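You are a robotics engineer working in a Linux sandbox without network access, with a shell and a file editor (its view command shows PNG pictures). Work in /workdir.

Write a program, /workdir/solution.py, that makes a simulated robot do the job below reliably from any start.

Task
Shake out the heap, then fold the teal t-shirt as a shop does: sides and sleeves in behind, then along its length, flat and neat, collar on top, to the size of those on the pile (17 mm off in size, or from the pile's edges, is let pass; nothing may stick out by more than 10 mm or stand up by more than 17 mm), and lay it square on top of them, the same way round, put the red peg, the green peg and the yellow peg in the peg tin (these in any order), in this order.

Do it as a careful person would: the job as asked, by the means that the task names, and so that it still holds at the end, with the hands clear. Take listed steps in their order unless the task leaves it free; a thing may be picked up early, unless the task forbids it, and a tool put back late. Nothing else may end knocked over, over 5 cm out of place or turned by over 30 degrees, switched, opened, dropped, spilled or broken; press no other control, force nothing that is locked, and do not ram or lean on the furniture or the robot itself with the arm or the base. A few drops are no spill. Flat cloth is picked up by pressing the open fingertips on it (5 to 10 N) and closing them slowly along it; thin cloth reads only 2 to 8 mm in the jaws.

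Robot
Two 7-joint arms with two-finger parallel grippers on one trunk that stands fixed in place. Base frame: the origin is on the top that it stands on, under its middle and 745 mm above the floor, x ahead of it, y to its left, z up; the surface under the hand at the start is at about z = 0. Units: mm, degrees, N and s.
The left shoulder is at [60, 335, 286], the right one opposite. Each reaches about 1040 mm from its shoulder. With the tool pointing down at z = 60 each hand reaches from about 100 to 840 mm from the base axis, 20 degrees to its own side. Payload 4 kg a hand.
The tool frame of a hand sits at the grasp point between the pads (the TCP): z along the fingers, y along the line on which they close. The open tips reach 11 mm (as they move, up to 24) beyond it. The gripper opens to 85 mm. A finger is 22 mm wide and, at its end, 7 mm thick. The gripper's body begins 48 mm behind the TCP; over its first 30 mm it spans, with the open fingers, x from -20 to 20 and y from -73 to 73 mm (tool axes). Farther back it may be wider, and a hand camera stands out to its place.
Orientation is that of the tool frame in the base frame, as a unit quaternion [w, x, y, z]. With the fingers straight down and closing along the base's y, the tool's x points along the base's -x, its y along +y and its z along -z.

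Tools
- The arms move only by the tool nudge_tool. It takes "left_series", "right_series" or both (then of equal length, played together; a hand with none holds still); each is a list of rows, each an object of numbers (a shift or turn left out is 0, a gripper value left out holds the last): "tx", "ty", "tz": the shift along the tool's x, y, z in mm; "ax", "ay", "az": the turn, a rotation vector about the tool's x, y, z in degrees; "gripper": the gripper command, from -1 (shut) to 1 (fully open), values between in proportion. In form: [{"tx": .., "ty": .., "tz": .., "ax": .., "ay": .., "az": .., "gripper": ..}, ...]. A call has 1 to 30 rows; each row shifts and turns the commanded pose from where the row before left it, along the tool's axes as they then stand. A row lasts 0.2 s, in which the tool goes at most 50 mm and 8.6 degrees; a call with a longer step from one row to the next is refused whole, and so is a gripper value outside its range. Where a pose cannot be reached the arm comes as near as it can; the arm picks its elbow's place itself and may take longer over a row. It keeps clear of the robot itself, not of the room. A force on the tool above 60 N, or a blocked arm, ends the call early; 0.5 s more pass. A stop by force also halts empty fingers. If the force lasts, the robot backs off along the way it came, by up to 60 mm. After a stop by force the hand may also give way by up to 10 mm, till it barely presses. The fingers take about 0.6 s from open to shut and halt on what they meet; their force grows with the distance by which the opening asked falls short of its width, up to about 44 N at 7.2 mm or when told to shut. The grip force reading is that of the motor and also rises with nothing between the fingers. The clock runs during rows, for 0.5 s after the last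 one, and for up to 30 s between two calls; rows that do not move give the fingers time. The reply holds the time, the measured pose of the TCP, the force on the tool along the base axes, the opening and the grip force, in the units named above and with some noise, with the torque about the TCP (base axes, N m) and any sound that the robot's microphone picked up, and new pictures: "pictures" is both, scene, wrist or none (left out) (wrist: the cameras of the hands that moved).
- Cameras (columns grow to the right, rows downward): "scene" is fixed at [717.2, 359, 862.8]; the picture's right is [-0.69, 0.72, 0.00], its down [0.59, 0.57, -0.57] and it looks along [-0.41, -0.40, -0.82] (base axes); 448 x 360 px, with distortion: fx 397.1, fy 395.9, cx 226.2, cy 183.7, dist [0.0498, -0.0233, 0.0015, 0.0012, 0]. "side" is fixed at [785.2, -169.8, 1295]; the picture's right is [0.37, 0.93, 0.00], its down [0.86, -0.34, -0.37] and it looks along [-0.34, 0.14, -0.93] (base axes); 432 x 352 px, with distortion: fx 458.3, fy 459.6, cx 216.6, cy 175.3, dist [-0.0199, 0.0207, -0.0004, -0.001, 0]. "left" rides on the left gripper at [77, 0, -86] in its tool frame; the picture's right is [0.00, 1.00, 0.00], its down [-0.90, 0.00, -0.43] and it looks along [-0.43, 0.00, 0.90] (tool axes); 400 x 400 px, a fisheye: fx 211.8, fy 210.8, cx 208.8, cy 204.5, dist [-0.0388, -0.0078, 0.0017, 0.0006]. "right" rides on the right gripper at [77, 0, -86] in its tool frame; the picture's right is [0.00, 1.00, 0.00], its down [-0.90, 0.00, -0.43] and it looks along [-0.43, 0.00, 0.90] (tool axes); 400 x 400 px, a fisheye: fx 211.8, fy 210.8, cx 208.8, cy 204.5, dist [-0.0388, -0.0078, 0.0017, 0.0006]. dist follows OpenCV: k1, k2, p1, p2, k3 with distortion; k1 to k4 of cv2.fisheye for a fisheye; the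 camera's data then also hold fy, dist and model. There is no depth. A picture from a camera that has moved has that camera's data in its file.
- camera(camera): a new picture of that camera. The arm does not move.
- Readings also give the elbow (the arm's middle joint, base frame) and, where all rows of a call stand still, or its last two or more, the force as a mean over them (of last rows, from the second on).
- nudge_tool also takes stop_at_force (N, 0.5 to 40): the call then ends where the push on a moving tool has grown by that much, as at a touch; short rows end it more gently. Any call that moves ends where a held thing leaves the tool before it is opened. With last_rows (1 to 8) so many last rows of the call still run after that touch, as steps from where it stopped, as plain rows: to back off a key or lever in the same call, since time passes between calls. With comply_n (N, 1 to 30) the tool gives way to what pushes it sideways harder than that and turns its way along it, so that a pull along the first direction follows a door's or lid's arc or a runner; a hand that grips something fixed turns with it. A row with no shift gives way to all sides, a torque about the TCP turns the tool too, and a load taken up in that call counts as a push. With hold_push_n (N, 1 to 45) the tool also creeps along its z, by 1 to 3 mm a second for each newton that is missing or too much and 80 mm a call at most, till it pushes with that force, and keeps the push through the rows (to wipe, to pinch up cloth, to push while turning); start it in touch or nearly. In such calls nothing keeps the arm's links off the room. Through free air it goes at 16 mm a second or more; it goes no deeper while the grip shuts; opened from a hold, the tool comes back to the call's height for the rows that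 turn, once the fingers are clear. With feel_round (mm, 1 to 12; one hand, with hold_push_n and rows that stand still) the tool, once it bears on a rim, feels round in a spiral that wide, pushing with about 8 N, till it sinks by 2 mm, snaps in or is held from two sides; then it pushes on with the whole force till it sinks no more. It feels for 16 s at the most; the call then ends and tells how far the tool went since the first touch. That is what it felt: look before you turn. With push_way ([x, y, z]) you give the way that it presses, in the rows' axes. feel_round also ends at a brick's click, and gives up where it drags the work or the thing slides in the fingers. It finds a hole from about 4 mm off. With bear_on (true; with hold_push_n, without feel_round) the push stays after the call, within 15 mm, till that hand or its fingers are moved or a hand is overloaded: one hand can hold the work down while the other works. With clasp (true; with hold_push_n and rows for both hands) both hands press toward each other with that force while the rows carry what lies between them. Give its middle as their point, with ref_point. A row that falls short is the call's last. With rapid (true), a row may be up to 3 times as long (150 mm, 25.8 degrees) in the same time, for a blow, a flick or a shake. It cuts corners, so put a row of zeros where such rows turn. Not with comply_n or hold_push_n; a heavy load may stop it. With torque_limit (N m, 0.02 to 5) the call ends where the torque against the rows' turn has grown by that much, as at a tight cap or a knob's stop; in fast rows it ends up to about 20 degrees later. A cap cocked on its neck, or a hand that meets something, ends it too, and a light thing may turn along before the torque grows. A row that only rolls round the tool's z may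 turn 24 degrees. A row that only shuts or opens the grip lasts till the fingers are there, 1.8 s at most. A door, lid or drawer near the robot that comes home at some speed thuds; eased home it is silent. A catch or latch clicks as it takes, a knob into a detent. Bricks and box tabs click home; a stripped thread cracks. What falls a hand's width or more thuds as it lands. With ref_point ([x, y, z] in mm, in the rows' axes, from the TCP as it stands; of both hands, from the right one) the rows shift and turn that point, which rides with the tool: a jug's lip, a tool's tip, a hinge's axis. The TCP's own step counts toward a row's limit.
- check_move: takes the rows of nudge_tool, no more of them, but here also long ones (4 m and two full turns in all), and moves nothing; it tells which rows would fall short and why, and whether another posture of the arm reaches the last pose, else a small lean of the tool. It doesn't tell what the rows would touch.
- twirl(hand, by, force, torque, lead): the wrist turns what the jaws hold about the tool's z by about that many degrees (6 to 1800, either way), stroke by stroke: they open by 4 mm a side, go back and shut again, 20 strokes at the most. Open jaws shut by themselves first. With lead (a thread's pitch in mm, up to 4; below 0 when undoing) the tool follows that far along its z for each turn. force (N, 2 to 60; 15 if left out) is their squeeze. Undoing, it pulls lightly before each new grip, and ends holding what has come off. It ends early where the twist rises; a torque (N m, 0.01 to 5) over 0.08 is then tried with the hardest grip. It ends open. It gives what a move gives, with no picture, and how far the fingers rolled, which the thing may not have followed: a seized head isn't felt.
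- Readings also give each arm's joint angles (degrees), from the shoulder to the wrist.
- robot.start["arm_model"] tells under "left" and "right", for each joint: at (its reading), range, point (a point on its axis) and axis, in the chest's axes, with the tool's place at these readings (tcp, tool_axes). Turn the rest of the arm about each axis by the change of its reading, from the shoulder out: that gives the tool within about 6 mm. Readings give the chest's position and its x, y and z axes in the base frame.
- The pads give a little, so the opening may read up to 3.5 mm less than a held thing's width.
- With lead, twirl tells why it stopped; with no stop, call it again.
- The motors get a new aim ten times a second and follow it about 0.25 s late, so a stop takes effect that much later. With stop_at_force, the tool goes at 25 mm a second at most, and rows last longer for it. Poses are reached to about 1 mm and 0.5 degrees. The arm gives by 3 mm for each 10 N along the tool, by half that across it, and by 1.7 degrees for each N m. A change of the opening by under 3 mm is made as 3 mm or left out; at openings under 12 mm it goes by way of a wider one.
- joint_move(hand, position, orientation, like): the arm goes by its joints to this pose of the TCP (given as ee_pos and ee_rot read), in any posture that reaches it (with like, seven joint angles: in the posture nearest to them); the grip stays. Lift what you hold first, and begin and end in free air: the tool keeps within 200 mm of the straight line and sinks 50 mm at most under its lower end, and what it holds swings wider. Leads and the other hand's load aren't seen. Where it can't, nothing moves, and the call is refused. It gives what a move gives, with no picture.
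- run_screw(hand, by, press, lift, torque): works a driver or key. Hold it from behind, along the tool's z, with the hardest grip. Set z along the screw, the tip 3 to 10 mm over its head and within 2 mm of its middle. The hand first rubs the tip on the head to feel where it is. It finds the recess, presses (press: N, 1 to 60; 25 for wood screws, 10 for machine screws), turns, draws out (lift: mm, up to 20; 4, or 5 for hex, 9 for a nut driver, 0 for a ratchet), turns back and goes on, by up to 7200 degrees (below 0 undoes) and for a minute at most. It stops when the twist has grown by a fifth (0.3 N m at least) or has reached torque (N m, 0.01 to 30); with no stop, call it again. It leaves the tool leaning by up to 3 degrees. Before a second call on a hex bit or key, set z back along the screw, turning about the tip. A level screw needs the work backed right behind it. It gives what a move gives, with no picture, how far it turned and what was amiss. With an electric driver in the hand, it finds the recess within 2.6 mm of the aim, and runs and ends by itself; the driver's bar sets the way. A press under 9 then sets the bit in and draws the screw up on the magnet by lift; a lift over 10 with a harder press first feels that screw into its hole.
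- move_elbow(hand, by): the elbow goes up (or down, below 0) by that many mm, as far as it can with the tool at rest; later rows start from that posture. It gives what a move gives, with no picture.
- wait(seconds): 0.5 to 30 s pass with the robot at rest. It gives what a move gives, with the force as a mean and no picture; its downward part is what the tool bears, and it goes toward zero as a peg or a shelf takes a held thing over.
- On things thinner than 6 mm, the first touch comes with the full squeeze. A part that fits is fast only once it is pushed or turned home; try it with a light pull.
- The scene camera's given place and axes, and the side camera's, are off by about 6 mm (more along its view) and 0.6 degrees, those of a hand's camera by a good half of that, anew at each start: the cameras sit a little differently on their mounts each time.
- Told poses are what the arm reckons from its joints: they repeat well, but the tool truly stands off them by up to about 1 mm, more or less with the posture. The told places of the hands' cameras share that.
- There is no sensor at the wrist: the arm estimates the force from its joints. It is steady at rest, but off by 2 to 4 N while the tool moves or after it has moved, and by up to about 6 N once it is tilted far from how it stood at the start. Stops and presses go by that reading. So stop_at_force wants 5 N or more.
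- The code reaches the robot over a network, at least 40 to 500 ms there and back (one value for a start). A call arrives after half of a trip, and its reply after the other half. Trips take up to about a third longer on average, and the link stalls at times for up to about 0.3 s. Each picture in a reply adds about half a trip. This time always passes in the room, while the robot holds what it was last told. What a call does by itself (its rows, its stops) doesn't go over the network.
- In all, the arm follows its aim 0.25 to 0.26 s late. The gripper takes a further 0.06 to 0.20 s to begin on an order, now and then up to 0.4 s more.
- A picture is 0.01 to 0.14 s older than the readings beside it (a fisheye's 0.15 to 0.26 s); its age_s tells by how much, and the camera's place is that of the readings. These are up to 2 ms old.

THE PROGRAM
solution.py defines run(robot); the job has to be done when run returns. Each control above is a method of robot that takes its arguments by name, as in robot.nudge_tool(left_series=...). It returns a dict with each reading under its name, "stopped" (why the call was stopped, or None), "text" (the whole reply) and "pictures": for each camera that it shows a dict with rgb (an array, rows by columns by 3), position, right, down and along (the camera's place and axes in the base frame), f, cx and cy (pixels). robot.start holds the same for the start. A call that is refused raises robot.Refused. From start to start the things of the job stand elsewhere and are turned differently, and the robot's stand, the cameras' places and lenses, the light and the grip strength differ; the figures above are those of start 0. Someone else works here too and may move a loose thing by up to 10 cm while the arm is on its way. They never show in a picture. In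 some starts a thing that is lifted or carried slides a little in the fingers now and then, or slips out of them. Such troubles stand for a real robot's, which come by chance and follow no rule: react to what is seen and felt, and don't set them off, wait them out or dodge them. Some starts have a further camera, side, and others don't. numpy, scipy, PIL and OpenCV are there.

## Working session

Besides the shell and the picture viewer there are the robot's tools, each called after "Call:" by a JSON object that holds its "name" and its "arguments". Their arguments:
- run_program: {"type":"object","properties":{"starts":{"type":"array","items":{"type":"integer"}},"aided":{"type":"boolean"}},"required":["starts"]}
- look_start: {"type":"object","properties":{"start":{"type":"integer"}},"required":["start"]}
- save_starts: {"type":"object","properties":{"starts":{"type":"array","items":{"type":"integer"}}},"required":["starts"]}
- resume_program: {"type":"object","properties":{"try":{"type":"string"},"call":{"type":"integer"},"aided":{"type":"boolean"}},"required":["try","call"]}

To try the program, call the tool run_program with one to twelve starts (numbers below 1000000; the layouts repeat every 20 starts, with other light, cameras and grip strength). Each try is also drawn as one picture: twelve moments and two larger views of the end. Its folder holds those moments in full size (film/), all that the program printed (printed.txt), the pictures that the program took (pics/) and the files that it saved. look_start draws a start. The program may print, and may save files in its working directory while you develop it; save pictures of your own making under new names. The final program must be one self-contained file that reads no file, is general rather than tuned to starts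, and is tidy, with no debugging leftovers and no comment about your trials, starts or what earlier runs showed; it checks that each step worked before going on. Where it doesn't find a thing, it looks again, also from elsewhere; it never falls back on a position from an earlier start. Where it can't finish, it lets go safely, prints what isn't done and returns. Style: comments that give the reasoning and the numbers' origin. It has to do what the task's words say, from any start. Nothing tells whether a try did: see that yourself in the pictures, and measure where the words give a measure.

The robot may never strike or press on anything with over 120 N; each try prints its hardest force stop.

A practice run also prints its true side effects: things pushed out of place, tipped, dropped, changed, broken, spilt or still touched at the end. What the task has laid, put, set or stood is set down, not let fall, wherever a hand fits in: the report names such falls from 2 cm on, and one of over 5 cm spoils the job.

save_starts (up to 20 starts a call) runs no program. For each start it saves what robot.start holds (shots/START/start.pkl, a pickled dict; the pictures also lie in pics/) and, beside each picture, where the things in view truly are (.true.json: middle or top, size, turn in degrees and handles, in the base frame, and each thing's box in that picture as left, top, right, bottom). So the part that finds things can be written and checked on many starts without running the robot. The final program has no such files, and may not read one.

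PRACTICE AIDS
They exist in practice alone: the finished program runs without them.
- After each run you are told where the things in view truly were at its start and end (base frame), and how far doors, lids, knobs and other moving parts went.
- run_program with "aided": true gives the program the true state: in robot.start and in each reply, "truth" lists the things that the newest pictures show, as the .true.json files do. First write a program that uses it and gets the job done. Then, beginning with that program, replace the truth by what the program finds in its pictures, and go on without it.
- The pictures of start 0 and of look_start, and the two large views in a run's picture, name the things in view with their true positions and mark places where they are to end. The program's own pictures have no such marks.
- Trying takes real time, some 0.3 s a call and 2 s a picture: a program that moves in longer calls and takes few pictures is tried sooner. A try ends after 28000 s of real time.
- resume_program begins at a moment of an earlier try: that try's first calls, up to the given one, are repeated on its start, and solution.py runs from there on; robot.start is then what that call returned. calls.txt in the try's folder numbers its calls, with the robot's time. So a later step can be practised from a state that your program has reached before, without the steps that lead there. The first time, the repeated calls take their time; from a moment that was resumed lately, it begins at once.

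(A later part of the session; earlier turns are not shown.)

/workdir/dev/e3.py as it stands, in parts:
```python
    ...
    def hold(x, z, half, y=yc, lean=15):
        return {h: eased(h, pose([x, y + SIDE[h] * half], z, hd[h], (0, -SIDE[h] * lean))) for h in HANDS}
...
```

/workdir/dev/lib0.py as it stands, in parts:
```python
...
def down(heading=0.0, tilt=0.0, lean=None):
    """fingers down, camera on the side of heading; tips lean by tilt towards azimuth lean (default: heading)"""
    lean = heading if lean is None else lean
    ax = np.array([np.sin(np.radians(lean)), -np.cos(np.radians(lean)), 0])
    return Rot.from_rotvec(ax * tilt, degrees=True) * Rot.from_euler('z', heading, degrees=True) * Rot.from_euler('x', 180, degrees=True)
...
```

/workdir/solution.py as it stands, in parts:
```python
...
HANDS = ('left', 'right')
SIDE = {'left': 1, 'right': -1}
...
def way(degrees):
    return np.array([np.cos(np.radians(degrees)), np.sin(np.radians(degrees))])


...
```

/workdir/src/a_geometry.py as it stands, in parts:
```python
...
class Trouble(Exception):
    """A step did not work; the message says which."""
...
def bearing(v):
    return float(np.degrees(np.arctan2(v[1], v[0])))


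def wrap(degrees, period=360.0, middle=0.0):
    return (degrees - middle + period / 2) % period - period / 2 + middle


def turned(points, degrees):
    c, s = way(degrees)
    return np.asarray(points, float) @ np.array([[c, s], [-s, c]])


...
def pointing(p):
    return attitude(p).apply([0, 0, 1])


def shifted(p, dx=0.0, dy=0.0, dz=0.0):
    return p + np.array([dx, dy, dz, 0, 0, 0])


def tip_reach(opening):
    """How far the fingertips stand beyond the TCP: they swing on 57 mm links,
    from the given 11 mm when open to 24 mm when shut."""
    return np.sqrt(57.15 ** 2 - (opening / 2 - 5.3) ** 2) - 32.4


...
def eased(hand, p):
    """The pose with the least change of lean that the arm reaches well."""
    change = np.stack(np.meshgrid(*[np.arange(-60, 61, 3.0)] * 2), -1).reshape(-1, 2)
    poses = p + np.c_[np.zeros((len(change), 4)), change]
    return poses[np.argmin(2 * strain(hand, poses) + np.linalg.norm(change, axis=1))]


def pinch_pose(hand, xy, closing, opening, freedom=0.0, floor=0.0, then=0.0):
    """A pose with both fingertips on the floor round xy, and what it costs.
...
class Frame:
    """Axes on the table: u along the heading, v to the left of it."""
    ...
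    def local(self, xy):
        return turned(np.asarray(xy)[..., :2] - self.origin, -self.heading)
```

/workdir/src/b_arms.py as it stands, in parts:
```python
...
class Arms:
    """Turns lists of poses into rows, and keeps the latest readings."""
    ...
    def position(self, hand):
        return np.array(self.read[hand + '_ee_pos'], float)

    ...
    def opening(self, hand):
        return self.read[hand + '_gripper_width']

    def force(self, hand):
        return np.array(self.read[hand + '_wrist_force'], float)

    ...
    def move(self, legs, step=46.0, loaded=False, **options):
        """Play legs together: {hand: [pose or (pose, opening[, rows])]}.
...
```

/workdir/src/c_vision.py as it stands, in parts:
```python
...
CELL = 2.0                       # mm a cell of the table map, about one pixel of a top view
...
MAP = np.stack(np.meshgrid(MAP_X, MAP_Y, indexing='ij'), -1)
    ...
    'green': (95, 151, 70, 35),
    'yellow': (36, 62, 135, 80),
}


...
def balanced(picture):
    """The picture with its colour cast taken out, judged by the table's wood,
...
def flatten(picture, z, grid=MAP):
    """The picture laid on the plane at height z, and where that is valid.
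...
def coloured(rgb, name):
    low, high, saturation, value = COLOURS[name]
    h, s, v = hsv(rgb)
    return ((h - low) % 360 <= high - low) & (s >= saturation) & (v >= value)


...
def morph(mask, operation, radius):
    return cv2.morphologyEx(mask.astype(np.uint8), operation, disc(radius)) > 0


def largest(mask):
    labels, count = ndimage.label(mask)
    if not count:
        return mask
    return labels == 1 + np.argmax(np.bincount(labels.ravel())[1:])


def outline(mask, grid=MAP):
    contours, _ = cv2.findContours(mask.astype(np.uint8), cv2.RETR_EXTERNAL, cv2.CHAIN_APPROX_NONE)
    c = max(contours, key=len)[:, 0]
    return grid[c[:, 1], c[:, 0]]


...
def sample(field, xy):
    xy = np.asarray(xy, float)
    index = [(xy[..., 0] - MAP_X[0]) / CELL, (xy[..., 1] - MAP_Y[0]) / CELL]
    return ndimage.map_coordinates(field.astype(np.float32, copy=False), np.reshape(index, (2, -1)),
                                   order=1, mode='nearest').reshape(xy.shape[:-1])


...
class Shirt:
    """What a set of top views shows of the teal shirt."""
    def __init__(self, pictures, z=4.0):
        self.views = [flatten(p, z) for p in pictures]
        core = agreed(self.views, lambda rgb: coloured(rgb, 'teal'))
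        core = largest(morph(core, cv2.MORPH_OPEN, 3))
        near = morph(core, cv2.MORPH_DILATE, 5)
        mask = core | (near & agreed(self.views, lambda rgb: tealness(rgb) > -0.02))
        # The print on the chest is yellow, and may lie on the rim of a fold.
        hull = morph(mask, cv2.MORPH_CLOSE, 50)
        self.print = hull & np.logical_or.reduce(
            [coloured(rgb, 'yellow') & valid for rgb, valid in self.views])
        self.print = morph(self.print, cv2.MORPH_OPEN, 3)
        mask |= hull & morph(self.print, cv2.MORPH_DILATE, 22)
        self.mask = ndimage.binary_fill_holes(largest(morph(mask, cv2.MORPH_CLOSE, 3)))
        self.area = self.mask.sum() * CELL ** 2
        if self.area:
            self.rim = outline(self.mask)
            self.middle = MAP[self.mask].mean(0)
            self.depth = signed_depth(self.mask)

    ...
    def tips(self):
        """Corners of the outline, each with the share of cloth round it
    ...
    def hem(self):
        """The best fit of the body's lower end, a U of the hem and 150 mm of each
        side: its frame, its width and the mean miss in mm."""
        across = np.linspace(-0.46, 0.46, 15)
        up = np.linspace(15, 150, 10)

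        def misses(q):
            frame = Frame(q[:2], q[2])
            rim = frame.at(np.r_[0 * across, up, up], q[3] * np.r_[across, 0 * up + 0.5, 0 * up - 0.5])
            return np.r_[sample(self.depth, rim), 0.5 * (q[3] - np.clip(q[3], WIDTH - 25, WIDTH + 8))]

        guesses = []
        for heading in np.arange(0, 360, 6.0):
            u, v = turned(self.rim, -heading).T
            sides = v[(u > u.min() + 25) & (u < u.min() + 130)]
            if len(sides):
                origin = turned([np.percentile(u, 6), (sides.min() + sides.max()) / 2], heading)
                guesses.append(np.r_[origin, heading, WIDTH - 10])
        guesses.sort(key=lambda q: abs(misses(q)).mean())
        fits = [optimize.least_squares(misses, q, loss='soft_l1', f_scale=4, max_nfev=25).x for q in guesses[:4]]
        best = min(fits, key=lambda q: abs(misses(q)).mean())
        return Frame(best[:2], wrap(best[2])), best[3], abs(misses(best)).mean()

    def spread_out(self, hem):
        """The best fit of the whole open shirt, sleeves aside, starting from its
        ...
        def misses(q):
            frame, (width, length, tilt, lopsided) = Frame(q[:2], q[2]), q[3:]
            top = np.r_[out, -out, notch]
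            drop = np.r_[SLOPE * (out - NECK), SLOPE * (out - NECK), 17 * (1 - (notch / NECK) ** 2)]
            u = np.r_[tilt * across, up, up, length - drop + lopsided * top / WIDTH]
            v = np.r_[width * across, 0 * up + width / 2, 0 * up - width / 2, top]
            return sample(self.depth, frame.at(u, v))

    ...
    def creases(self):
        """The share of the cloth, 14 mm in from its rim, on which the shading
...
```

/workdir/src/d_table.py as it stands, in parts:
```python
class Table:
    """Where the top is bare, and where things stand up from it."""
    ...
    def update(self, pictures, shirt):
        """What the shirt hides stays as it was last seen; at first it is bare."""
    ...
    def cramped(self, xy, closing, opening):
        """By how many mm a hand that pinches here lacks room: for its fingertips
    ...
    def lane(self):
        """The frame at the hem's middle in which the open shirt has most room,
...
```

View /workdir/view/a.png

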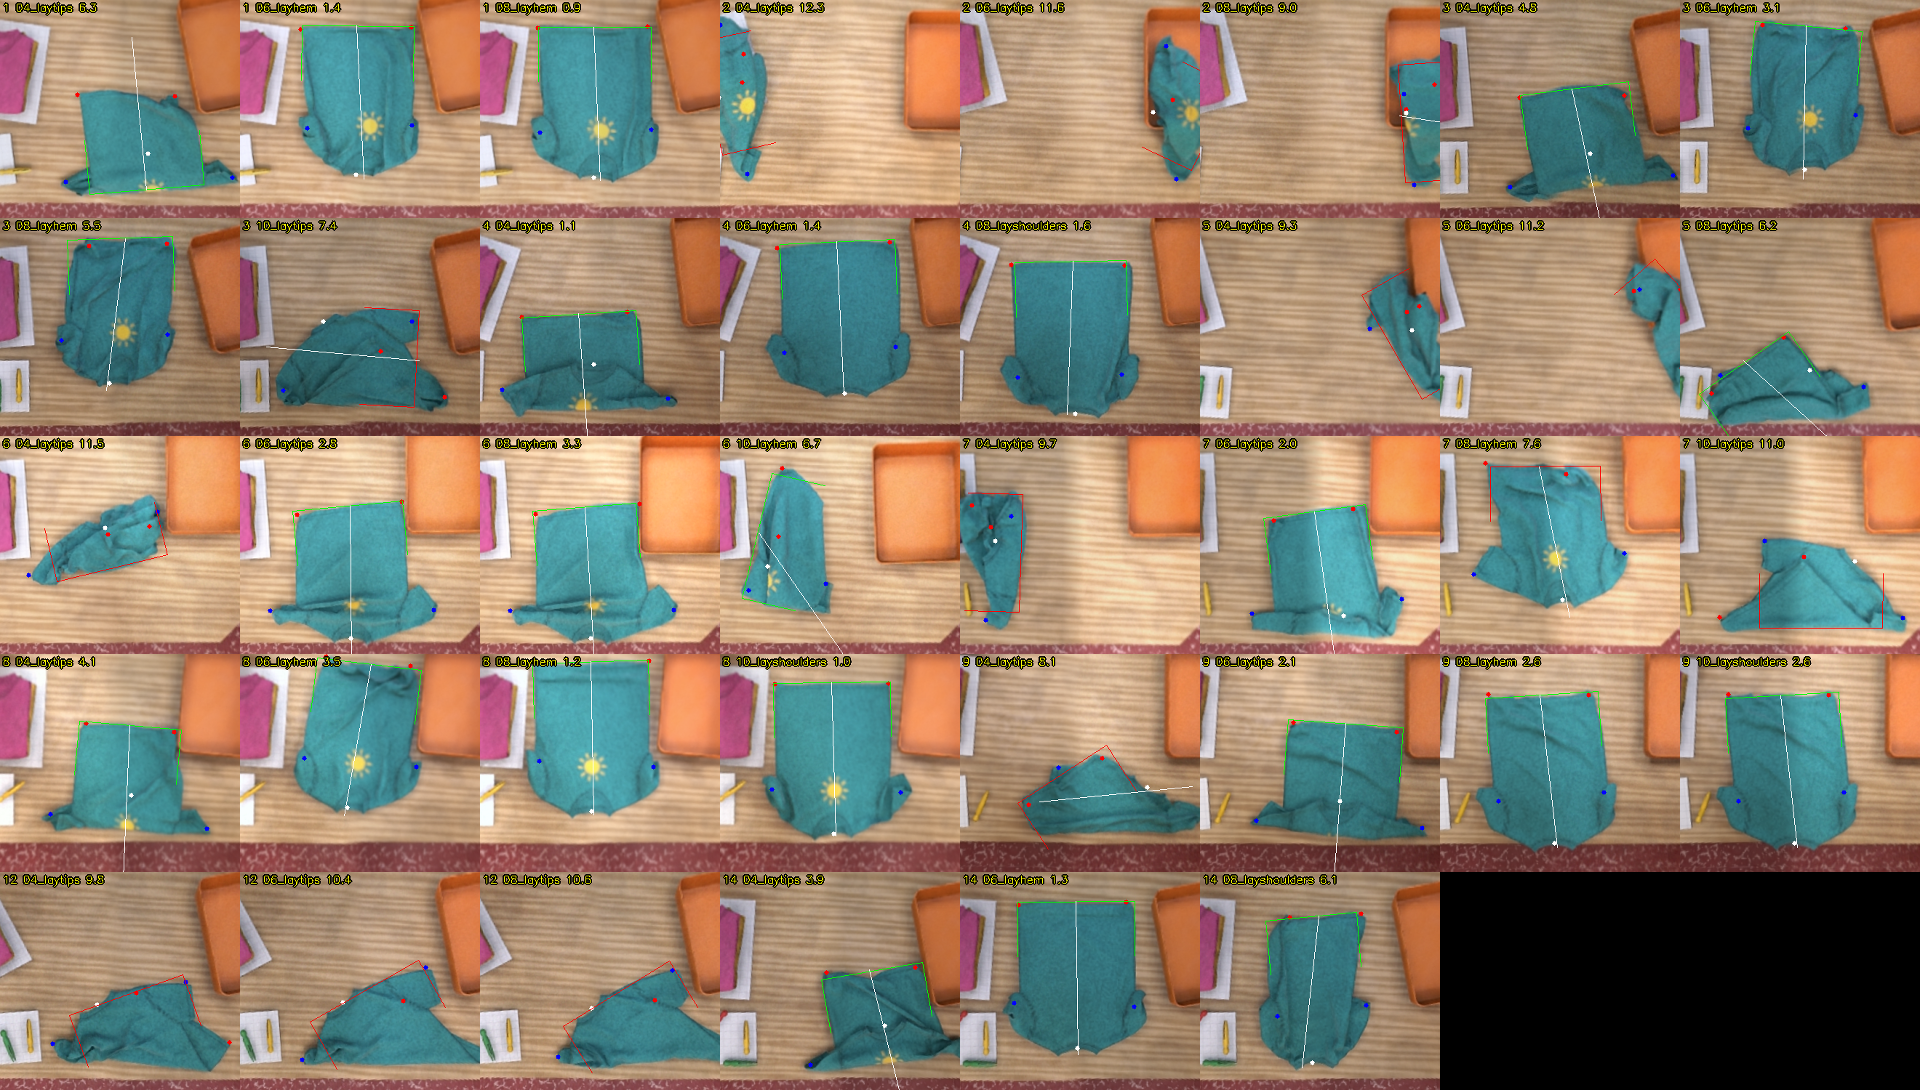

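```bash
cd /workdir && python3 - <<'E'
s=open('/workdir/src/c_vision.py').read()
s=s.replace('''            return np.r_[sample(self.depth, rim), 0.5 * (q[3] - np.clip(q[3], WIDTH - 25, WIDTH + 8))]
''','''            # Nothing lies beside a hem's corners, as the sleeves do beside a fold across the chest.
            beside = frame.at(up[:4], np.array([[1], [-1]]) * (q[3] / 2 + 30))
            return np.r_[sample(self.depth, rim), np.maximum(0, sample(self.depth, beside).ravel() + 15),
                         0.5 * (q[3] - np.clip(q[3], WIDTH - 25, WIDTH + 8))]
''')
s=s.replace("return Frame(best[:2], wrap(best[2])), best[3], abs(misses(best)).mean()","return Frame(best[:2], wrap(best[2])), best[3], abs(misses(best)).sum() / 36")
s=s.replace('''        self.print = hull & np.logical_or.reduce(
            [coloured(rgb, 'yellow') & valid for rgb, valid in self.views])''','''        self.print = hull & np.logical_or.reduce(
            [coloured(rgb, 'print') & valid for rgb, valid in self.views])''')
s=s.replace("    'yellow': (36, 62, 135, 80),\n","    'yellow': (36, 62, 135, 80),\n    'print': (43, 75, 90, 90),\n")
s+='''

def pile_top(picture, z):
    """The pink shirt's frame (at its middle, u from its collar to its fold), length and width."""
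    rgb, valid = flatten(picture, z)
    mask = largest(morph(coloured(rgb, 'pink') & valid, cv2.MORPH_OPEN, 3))
    if mask.sum() * CELL ** 2 < 25000:
        return None
    return package(ndimage.binary_fill_holes(mask))


def package(mask, heading=None):
    """Frame, length and width of a folded shirt. Its long sides give the heading;
    the collar's end is the one whose corners are cut by the shoulders."""
    rim = outline(mask)
    known = heading is not None
    if not known:
        box = cv2.boxPoints(cv2.minAreaRect(rim.astype(np.float32)))
        heading = bearing(max(box[1] - box[0], box[2] - box[1], key=np.linalg.norm))
    for _ in range(2):
        u, v = turned(rim, -heading).T
        flank = abs(u - (u.min() + u.max()) / 2) < 0.36 * np.ptp(u)
        lines = [np.polyfit(u[flank & side], v[flank & side], 1) for side in (v > v.mean(), v < v.mean())]
        heading += np.degrees(np.arctan(np.mean(lines, 0)[0]))
    middle = (u.min() + u.max()) / 2
    left, right = (np.polyval(line, middle) for line in lines)
    frame = Frame(turned([middle, (left + right) / 2], heading), heading)
    if not known and frame.local(MAP[mask]).mean(0)[0] < 0:
        frame.heading += 180
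    frame.heading = wrap(frame.heading)
    return frame, np.ptp(u) + CELL, left - right + CELL
'''
open('/workdir/src/c_vision.py','w').write(s)
E
cat > src/e_cloth.py <<'E'


# ------------------------------------------------------------ handling cloth

class Spot:
    """A place to pinch: the point between the fingertips, the bearing out of
    the cloth along which they close, and how far that may be turned."""

    def __init__(self, xy, outward, opening=40.0, freedom=0.0, floor=0.5):
        self.xy, self.outward, self.opening = np.asarray(xy, float), outward, opening
        self.freedom, self.floor = freedom, floor

    def pose(self, hand, then=0.0):
        return pinch_pose(hand, self.xy, self.outward, self.opening, self.freedom, self.floor, then)


class Hands:
    """Looking, pinching, carrying and letting go."""

    def __init__(self, robot):
        self.robot = robot
        self.arms = Arms(robot)
        self.table = Table()
        self.lane = None
        self.shirt = None

    def look(self, y=None, z=4.0):
        """Both hand cameras from 400 mm up: each sees the whole lane past its fingers."""
        y = self.lane.at(LENGTH / 2, 0)[1] if y is None else y
        legs = {}
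        for hand in HANDS:
            now = self.arms.goal[hand]
            legs[hand] = [shifted(now, dz=max(0, 130 - now[2])),
                          (eased(hand, pose([390, y + SIDE[hand] * 135], 400)), 85)]
        pictures = self.arms.move(legs, pictures='wrist')['pictures']
        self.pictures = [balanced(pictures[hand]) for hand in HANDS]
        self.shirt = Shirt(self.pictures, z)
        self.table.update(self.pictures, self.shirt)
        return self.shirt

    def pinch(self, spots, then=0.0, pinned=False):
        """Press the open fingertips on the cloth and shut them along it.

        Pinned, the hand moves in as the jaws shut, so that the inner finger
        stands still and the cloth behind it is not dragged.
        """
        arms = self.arms
        poses = {hand: spot.pose(hand, then)[0] for hand, spot in spots.items()}
        arms.move({hand: [(shifted(p, dz=130), spots[hand].opening), shifted(p, dz=14)]
                   for hand, p in poses.items()})
        if V.get('push'):
            arms.move({hand: [(shifted(p, dz=4), None, 2)] for hand, p in poses.items()})
            arms.move({hand: [(arms.goal[hand], None, 5)] for hand in poses}, hold_push_n=7)
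            poses = {hand: arms.goal[hand] for hand in poses}
        else:
            free = {hand: arms.force(hand)[2] for hand in poses}
            arms.move({hand: [(p, None, 2)] for hand, p in poses.items()}, loaded=True)
            for hand in poses:
                # The arm gives 0.3 mm a newton; 5 to 10 N are wanted.
                push = arms.force(hand)[2] - free[hand]
                poses[hand] = shifted(poses[hand], dz=0.3 * (np.clip(push, 4, 99) - 4 - np.clip(push - 4, 0, 4))
                                      - 0.3 * np.clip(4 - push, 0, 4))
        legs = {}
        for hand, p in poses.items():
            spot = spots[hand]
            legs[hand] = []
            for left in (0.75, 0.5, 0.25, 0.0, 0.0):
                inward = -way(spot.outward) * (1 - left) * (spot.opening / 2 - 2) * pinned
                rise = tip_reach(left * spot.opening) - tip_reach(spot.opening)
                legs[hand].append((shifted(p, *inward, rise), left * spot.opening))
            legs[hand].append((legs[hand][-1][0], 0, 2))
        arms.move(legs, loaded=True, **({'hold_push_n': 7} if V.get('push') else {}))
        return {hand: arms.goal[hand] for hand in spots}

    def holding(self, hand):
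        """Empty jaws read 0; cloth reads 2 to 8 mm, a folded shirt more."""
        return 0.8 < self.arms.opening(hand) < 22

    def release(self, hands=HANDS, opening=34):
        """Open, and draw the fingers out along themselves."""
        legs = {}
        for hand in hands:
            p = self.arms.goal[hand]
            out = shifted(p, *(-45 * pointing(p)))
            legs[hand] = [(shifted(p, dz=2), opening), (shifted(p, dz=4), None, 2), out, shifted(out, dz=45)]
        self.arms.move(legs)

    def pair(self, u, v, z, half, headings, turn=0.0, lean=0.0):
        """Poses of both hands round a point of the lane, half to each side of it.
        With turn 0 they stand abreast; lean sets the wrists apart."""
        line = way(self.lane.heading + 90 + turn)
        return {hand: eased(hand, pose(self.lane.at(u, v) + SIDE[hand] * half * line, z,
                                       headings[hand], -SIDE[hand] * lean * line)) for hand in HANDS}

    def carry(self, path, **options):
        self.arms.move({hand: [poses[hand] for poses in path] for hand in path[0]}, **options)

    def abandon(self):
        """After a mishap: lay down in the lane whatever the hands still hold."""
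        for _ in range(3):
            try:
                held = [hand for hand in HANDS if self.holding(hand)]
                low = all(self.arms.position(hand)[2] < 75 for hand in held)
                if held and not low:
                    self.arms.move({hand: [shifted(self.arms.goal[hand], dz=max(0, 330 - self.arms.goal[hand][2]))]
                                    for hand in HANDS})
                    headings = {hand: np.clip(self.arms.goal[hand][3], -90, 90) for hand in HANDS}
                    path = [self.pair(u, 0, z, 110, headings) for u, z in ((340, 500), (20, 36))]
                    if len(held) == 1:
                        side = SIDE[held[0]]
                        path = [self.pair(u, -side * 150, z, 150, headings) for u, z in ((340, 500), (20, 36))]
                        idle = HANDS[side > 0]
                        path[1][idle] = path[0][idle]
                    self.carry(path)
                if held:
                    self.release(held)
                return
            except Trouble as trouble:
                print(trouble)
E
cat > src/f_open.py <<'E'


# -------------------------------------------------------- opening the shirt

class Opener(Hands):
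    """Brings the shirt from any lie to open, face down, collar away."""

    def open_shirt(self):
        ends = None          # where the last two corners were laid down
        face = None          # 'front' or 'back' where it is known which lies on top
        tried = []
        hems = 0
        for _ in range(V.get('passes', 14)):
            shirt = self.shirt
            try:
                hem, width, miss = shirt.hem()
                frame, faults = shirt.spread_out(hem)
                whole = miss < 7 and faults['short'] < 60
                if face is None and whole:
                    face = 'front' if shirt.print.sum() * CELL ** 2 > 500 else 'back'
                flat = (whole and faults['narrow'] < 14 and faults['short'] < 14 and faults['skew'] < 25
                        and faults['ragged'] < 11 and shirt.creases() < 0.09)
                print('lie', round(miss, 1), {k: round(v) for k, v in faults.items()}, round(shirt.creases(), 3), face, flat)
                if flat and face == 'back' and self.in_lane(frame):
                    return frame
                spots = self.hem_spots(hem, width) if miss < (6.5 if ends is None or face is None else 14) and hems < 4 else None
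                if spots:
                    hems += 1
                    ends, face = self.hem_pass(hem, spots, face)
                else:
                    hems, face = 0, None
                    spots = self.tip_spots(ends, tried)
                    tried = [spot.xy for spot in spots.values()]
                    ends = self.tip_pass(spots)
                    tried = []
            except Trouble as trouble:
                print(trouble)
                ends = face = None
                self.abandon()
            self.look()
        raise Trouble('the shirt would not lie open')

    def in_lane(self, frame):
        ends = self.lane.local(frame.at([0, LENGTH], 0))
        return abs(ends[:, 1]).max() < 40 and abs(ends[0, 0]) < 45

    def hem_spots(self, hem, width):
        """Across the hem, 14 mm in from each side seam, so that both layers come."""
        spots = []
        for side in (1, -1):
            u, v = hem.local(self.shirt.rim).T
            near = np.hypot(u, v - side * width / 2) < 90
            if not near.any():
                return None
            corner = np.argmax(np.where(near, side * v - u, -999))
            for inward in range(14, 45, 6):
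                start = hem.at(u[corner] + 60, v[corner] - side * inward)
                edge = self.shirt.edge(start, -way(hem.heading), 90)
                spot = Spot(start - (edge - 10) * way(hem.heading), hem.heading + 180, freedom=30)
                if not self.table.cramped(spot.xy, spot.outward, spot.opening):
                    spots.append(spot)
                    break
            else:
                return None
        return spots

    def hem_pass(self, hem, spots, face):
        """Lift by the hem, shake, and lay down again.

        Laid towards the robot, the face on top stays on top if the left hand
        has the hem's left corner, and is turned under if it has the right one.
        Where the arms would have to cross for that, the hem is first laid down
        a quarter turn on, so that the hands can change places.
        """
        options = []
        for crossed in (False, True):
            held = dict(zip(HANDS, spots[::-1] if crossed else spots))
            then = wrap(self.lane.heading - hem.heading + 180 * crossed)
            cost = sum(spot.pose(hand, then)[1] for hand, spot in held.items()) + 8 * max(0, abs(then) - 110)
            top = face if not crossed else {'front': 'back', 'back': 'front'}.get(face)
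            guess = self.shirt.creases() < 0.1
            options.append((cost + (150 * (top == 'front') if face else 30 * (crossed != guess)), held, then, top))
        _, held, then, top = min(options, key=lambda option: option[0])
        turn = -90 * self.far_side() if top == 'front' else 0
        print('hem pass', round(then), top, turn)
        poses = self.pinch(held, then + turn)
        self.check_grip(2.3)
        headings = {hand: poses[hand][3] + then for hand in HANDS}
        half = WIDTH / 2 - 15
        if turn:
            self.carry([{hand: shifted(p, dz=45) for hand, p in poses.items()},
                        self.pair(200, 0, 400, half - 6, headings, lean=10)])
            self.lay_across(half, {hand: headings[hand] + turn for hand in HANDS}, 470)
            return None, 'turned'
        self.hoist(poses, half - 4, headings, then)
        self.shake(half - 4, headings)
        return self.lay_along(half, headings), None

    def check_grip(self, least=0.8):
        for hand in HANDS:
            if not self.holding(hand) or self.arms.opening(hand) < least:
                raise Trouble('the %s hand has too little cloth' % hand)

    def tip_spots(self, ends, tried):
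        """Two sharp corners far apart. After a lay that showed no hem, one of them
        lies well off the line by which the shirt hung, so that the next lay differs."""
        shirt = self.shirt
        found = []
        places = shirt.tips() + [(xy, 0.62) for xy in shirt.rim[::20]]
        for xy, share in places:
            outward = shirt.outward(xy)
            for bite in (14, 24):
                spot = Spot(xy - bite * outward, bearing(outward), freedom=15)
                if not self.table.cramped(spot.xy, spot.outward, spot.opening):
                    again = any(np.linalg.norm(spot.xy - old) < 12 for old in tried)
                    found.append((spot, 400 * share + bite + 60 * again, {hand: spot.pose(hand)[1] for hand in HANDS}))
                    break
        options = []
        for left, left_cost, left_reach in found:
            for right, right_cost, right_reach in found:
                span = left.xy - right.xy
                distance = np.linalg.norm(span)
                if distance < 150 or abs(wrap(bearing(span) - 90)) > 105:
                    continue
                cost = (left_cost + right_cost + 0.7 * (left_reach['left'] + right_reach['right'])
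                        - min(distance, 330) + 0.2 * abs(wrap(bearing(span) - 90)))
                if ends is not None:
                    off = abs(Frame(ends[0], bearing(ends[1] - ends[0])).local([left.xy, right.xy])[:, 1])
                    cost += -min(off.max(), 170) + 0.5 * off.min()
                options.append((cost, left, right))
        if not options:
            raise Trouble('no two corners of the shirt can be reached')
        return dict(zip(HANDS, min(options, key=lambda option: option[0])[1:]))

    def tip_pass(self, spots):
        """Lift by two corners, draw them apart till the cloth is taut, shake, lay down."""
        poses = self.pinch(spots)
        self.check_grip()
        span = poses['left'][:2] - poses['right'][:2]
        half = np.linalg.norm(span) / 2
        headings = dict.fromkeys(HANDS, self.lane.heading)
        self.hoist(poses, half, headings, wrap(self.lane.heading + 90 - bearing(span)))

        def pull():
            return (self.arms.force('right') - self.arms.force('left'))[:2] @ way(self.lane.heading + 90) / 2

        # No two points of the shirt lie more than 540 mm apart; it stretches by 3 mm a newton.
        while pull() < 4 and half < 265:
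            half += 25 if half < 190 else 15
            self.carry([self.pair(HOIST, 0, 500, half, headings, lean=15)], loaded=True)
            self.check_grip()
        half -= 6 + np.clip(1.6 * (pull() - 2.5), 0, 20)
        print('half', half)
        self.shake(half, headings)
        if half < 180:
            return self.lay_along(half, headings)
        return self.lay_across(half, {hand: headings[hand] - 50 * self.far_side() for hand in HANDS}, 300)

    def hoist(self, poses, half, headings, then):
        self.carry([{hand: shifted(p, dz=45) for hand, p in poses.items()},
                    self.pair(HOIST, 0, 500, half, headings, lean=15)])
        self.check_grip()

    def shake(self, half, headings):
        self.carry([self.pair(HOIST, 0, z, half, headings, lean=15) for z in (500, 420, 520, 420, 520, 500)],
                   step=140, rapid=True)
        self.check_grip()

    def lay_along(self, half, headings):
        """Down the lane towards the robot, as steeply as the cloth pays out, then a short drag."""
        self.carry([self.pair(LENGTH + 5, 0, 440, half, headings, lean=15), self.pair(85, 0, 60, half, headings),
                    self.pair(25, 0, 33, half, headings), self.pair(25, 0, 30, half - 3, headings)])
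        return self.let_lie()

    def far_side(self):
        """The side whose hand takes the far end when the two stand in file."""
        return 1 if self.lane.at(LENGTH / 2, 0)[1] > 0 else -1

    def lay_across(self, half, headings, hanging):
        """With the hands in file, across the lane: a wide span fits the lane only so."""
        side = self.far_side()
        turn = -90 * side
        half = min(half, 232)
        u = min(LENGTH / 2 - 15, LENGTH - 10 - half) if half > 180 else 165
        first, last = (-130 * side, 135 * side) if hanging < 400 else (120 * side, -105 * side)
        halfway = {hand: headings[hand] - turn * (0.5 if hanging > 400 else 0.28) for hand in HANDS}
        self.carry([self.pair(u, first / 2, hanging + 50, half, halfway, turn / 2),
                    self.pair(u, first, hanging + 10, half, headings, turn),
                    self.pair(u, first, abs(last - first) + 30, half, headings, turn),
                    self.pair(u, last - np.sign(last) * 20, 50, half, headings, turn),
                    self.pair(u, last, 34, half - 8, headings, turn)])
        return self.let_lie()

    def let_lie(self):
        ends = [self.arms.position(hand)[:2] for hand in HANDS]
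        self.release()
        return ends


HOIST = 170.0        # how far up the lane the shirt is shaken
E
```

```text
(no output)
```

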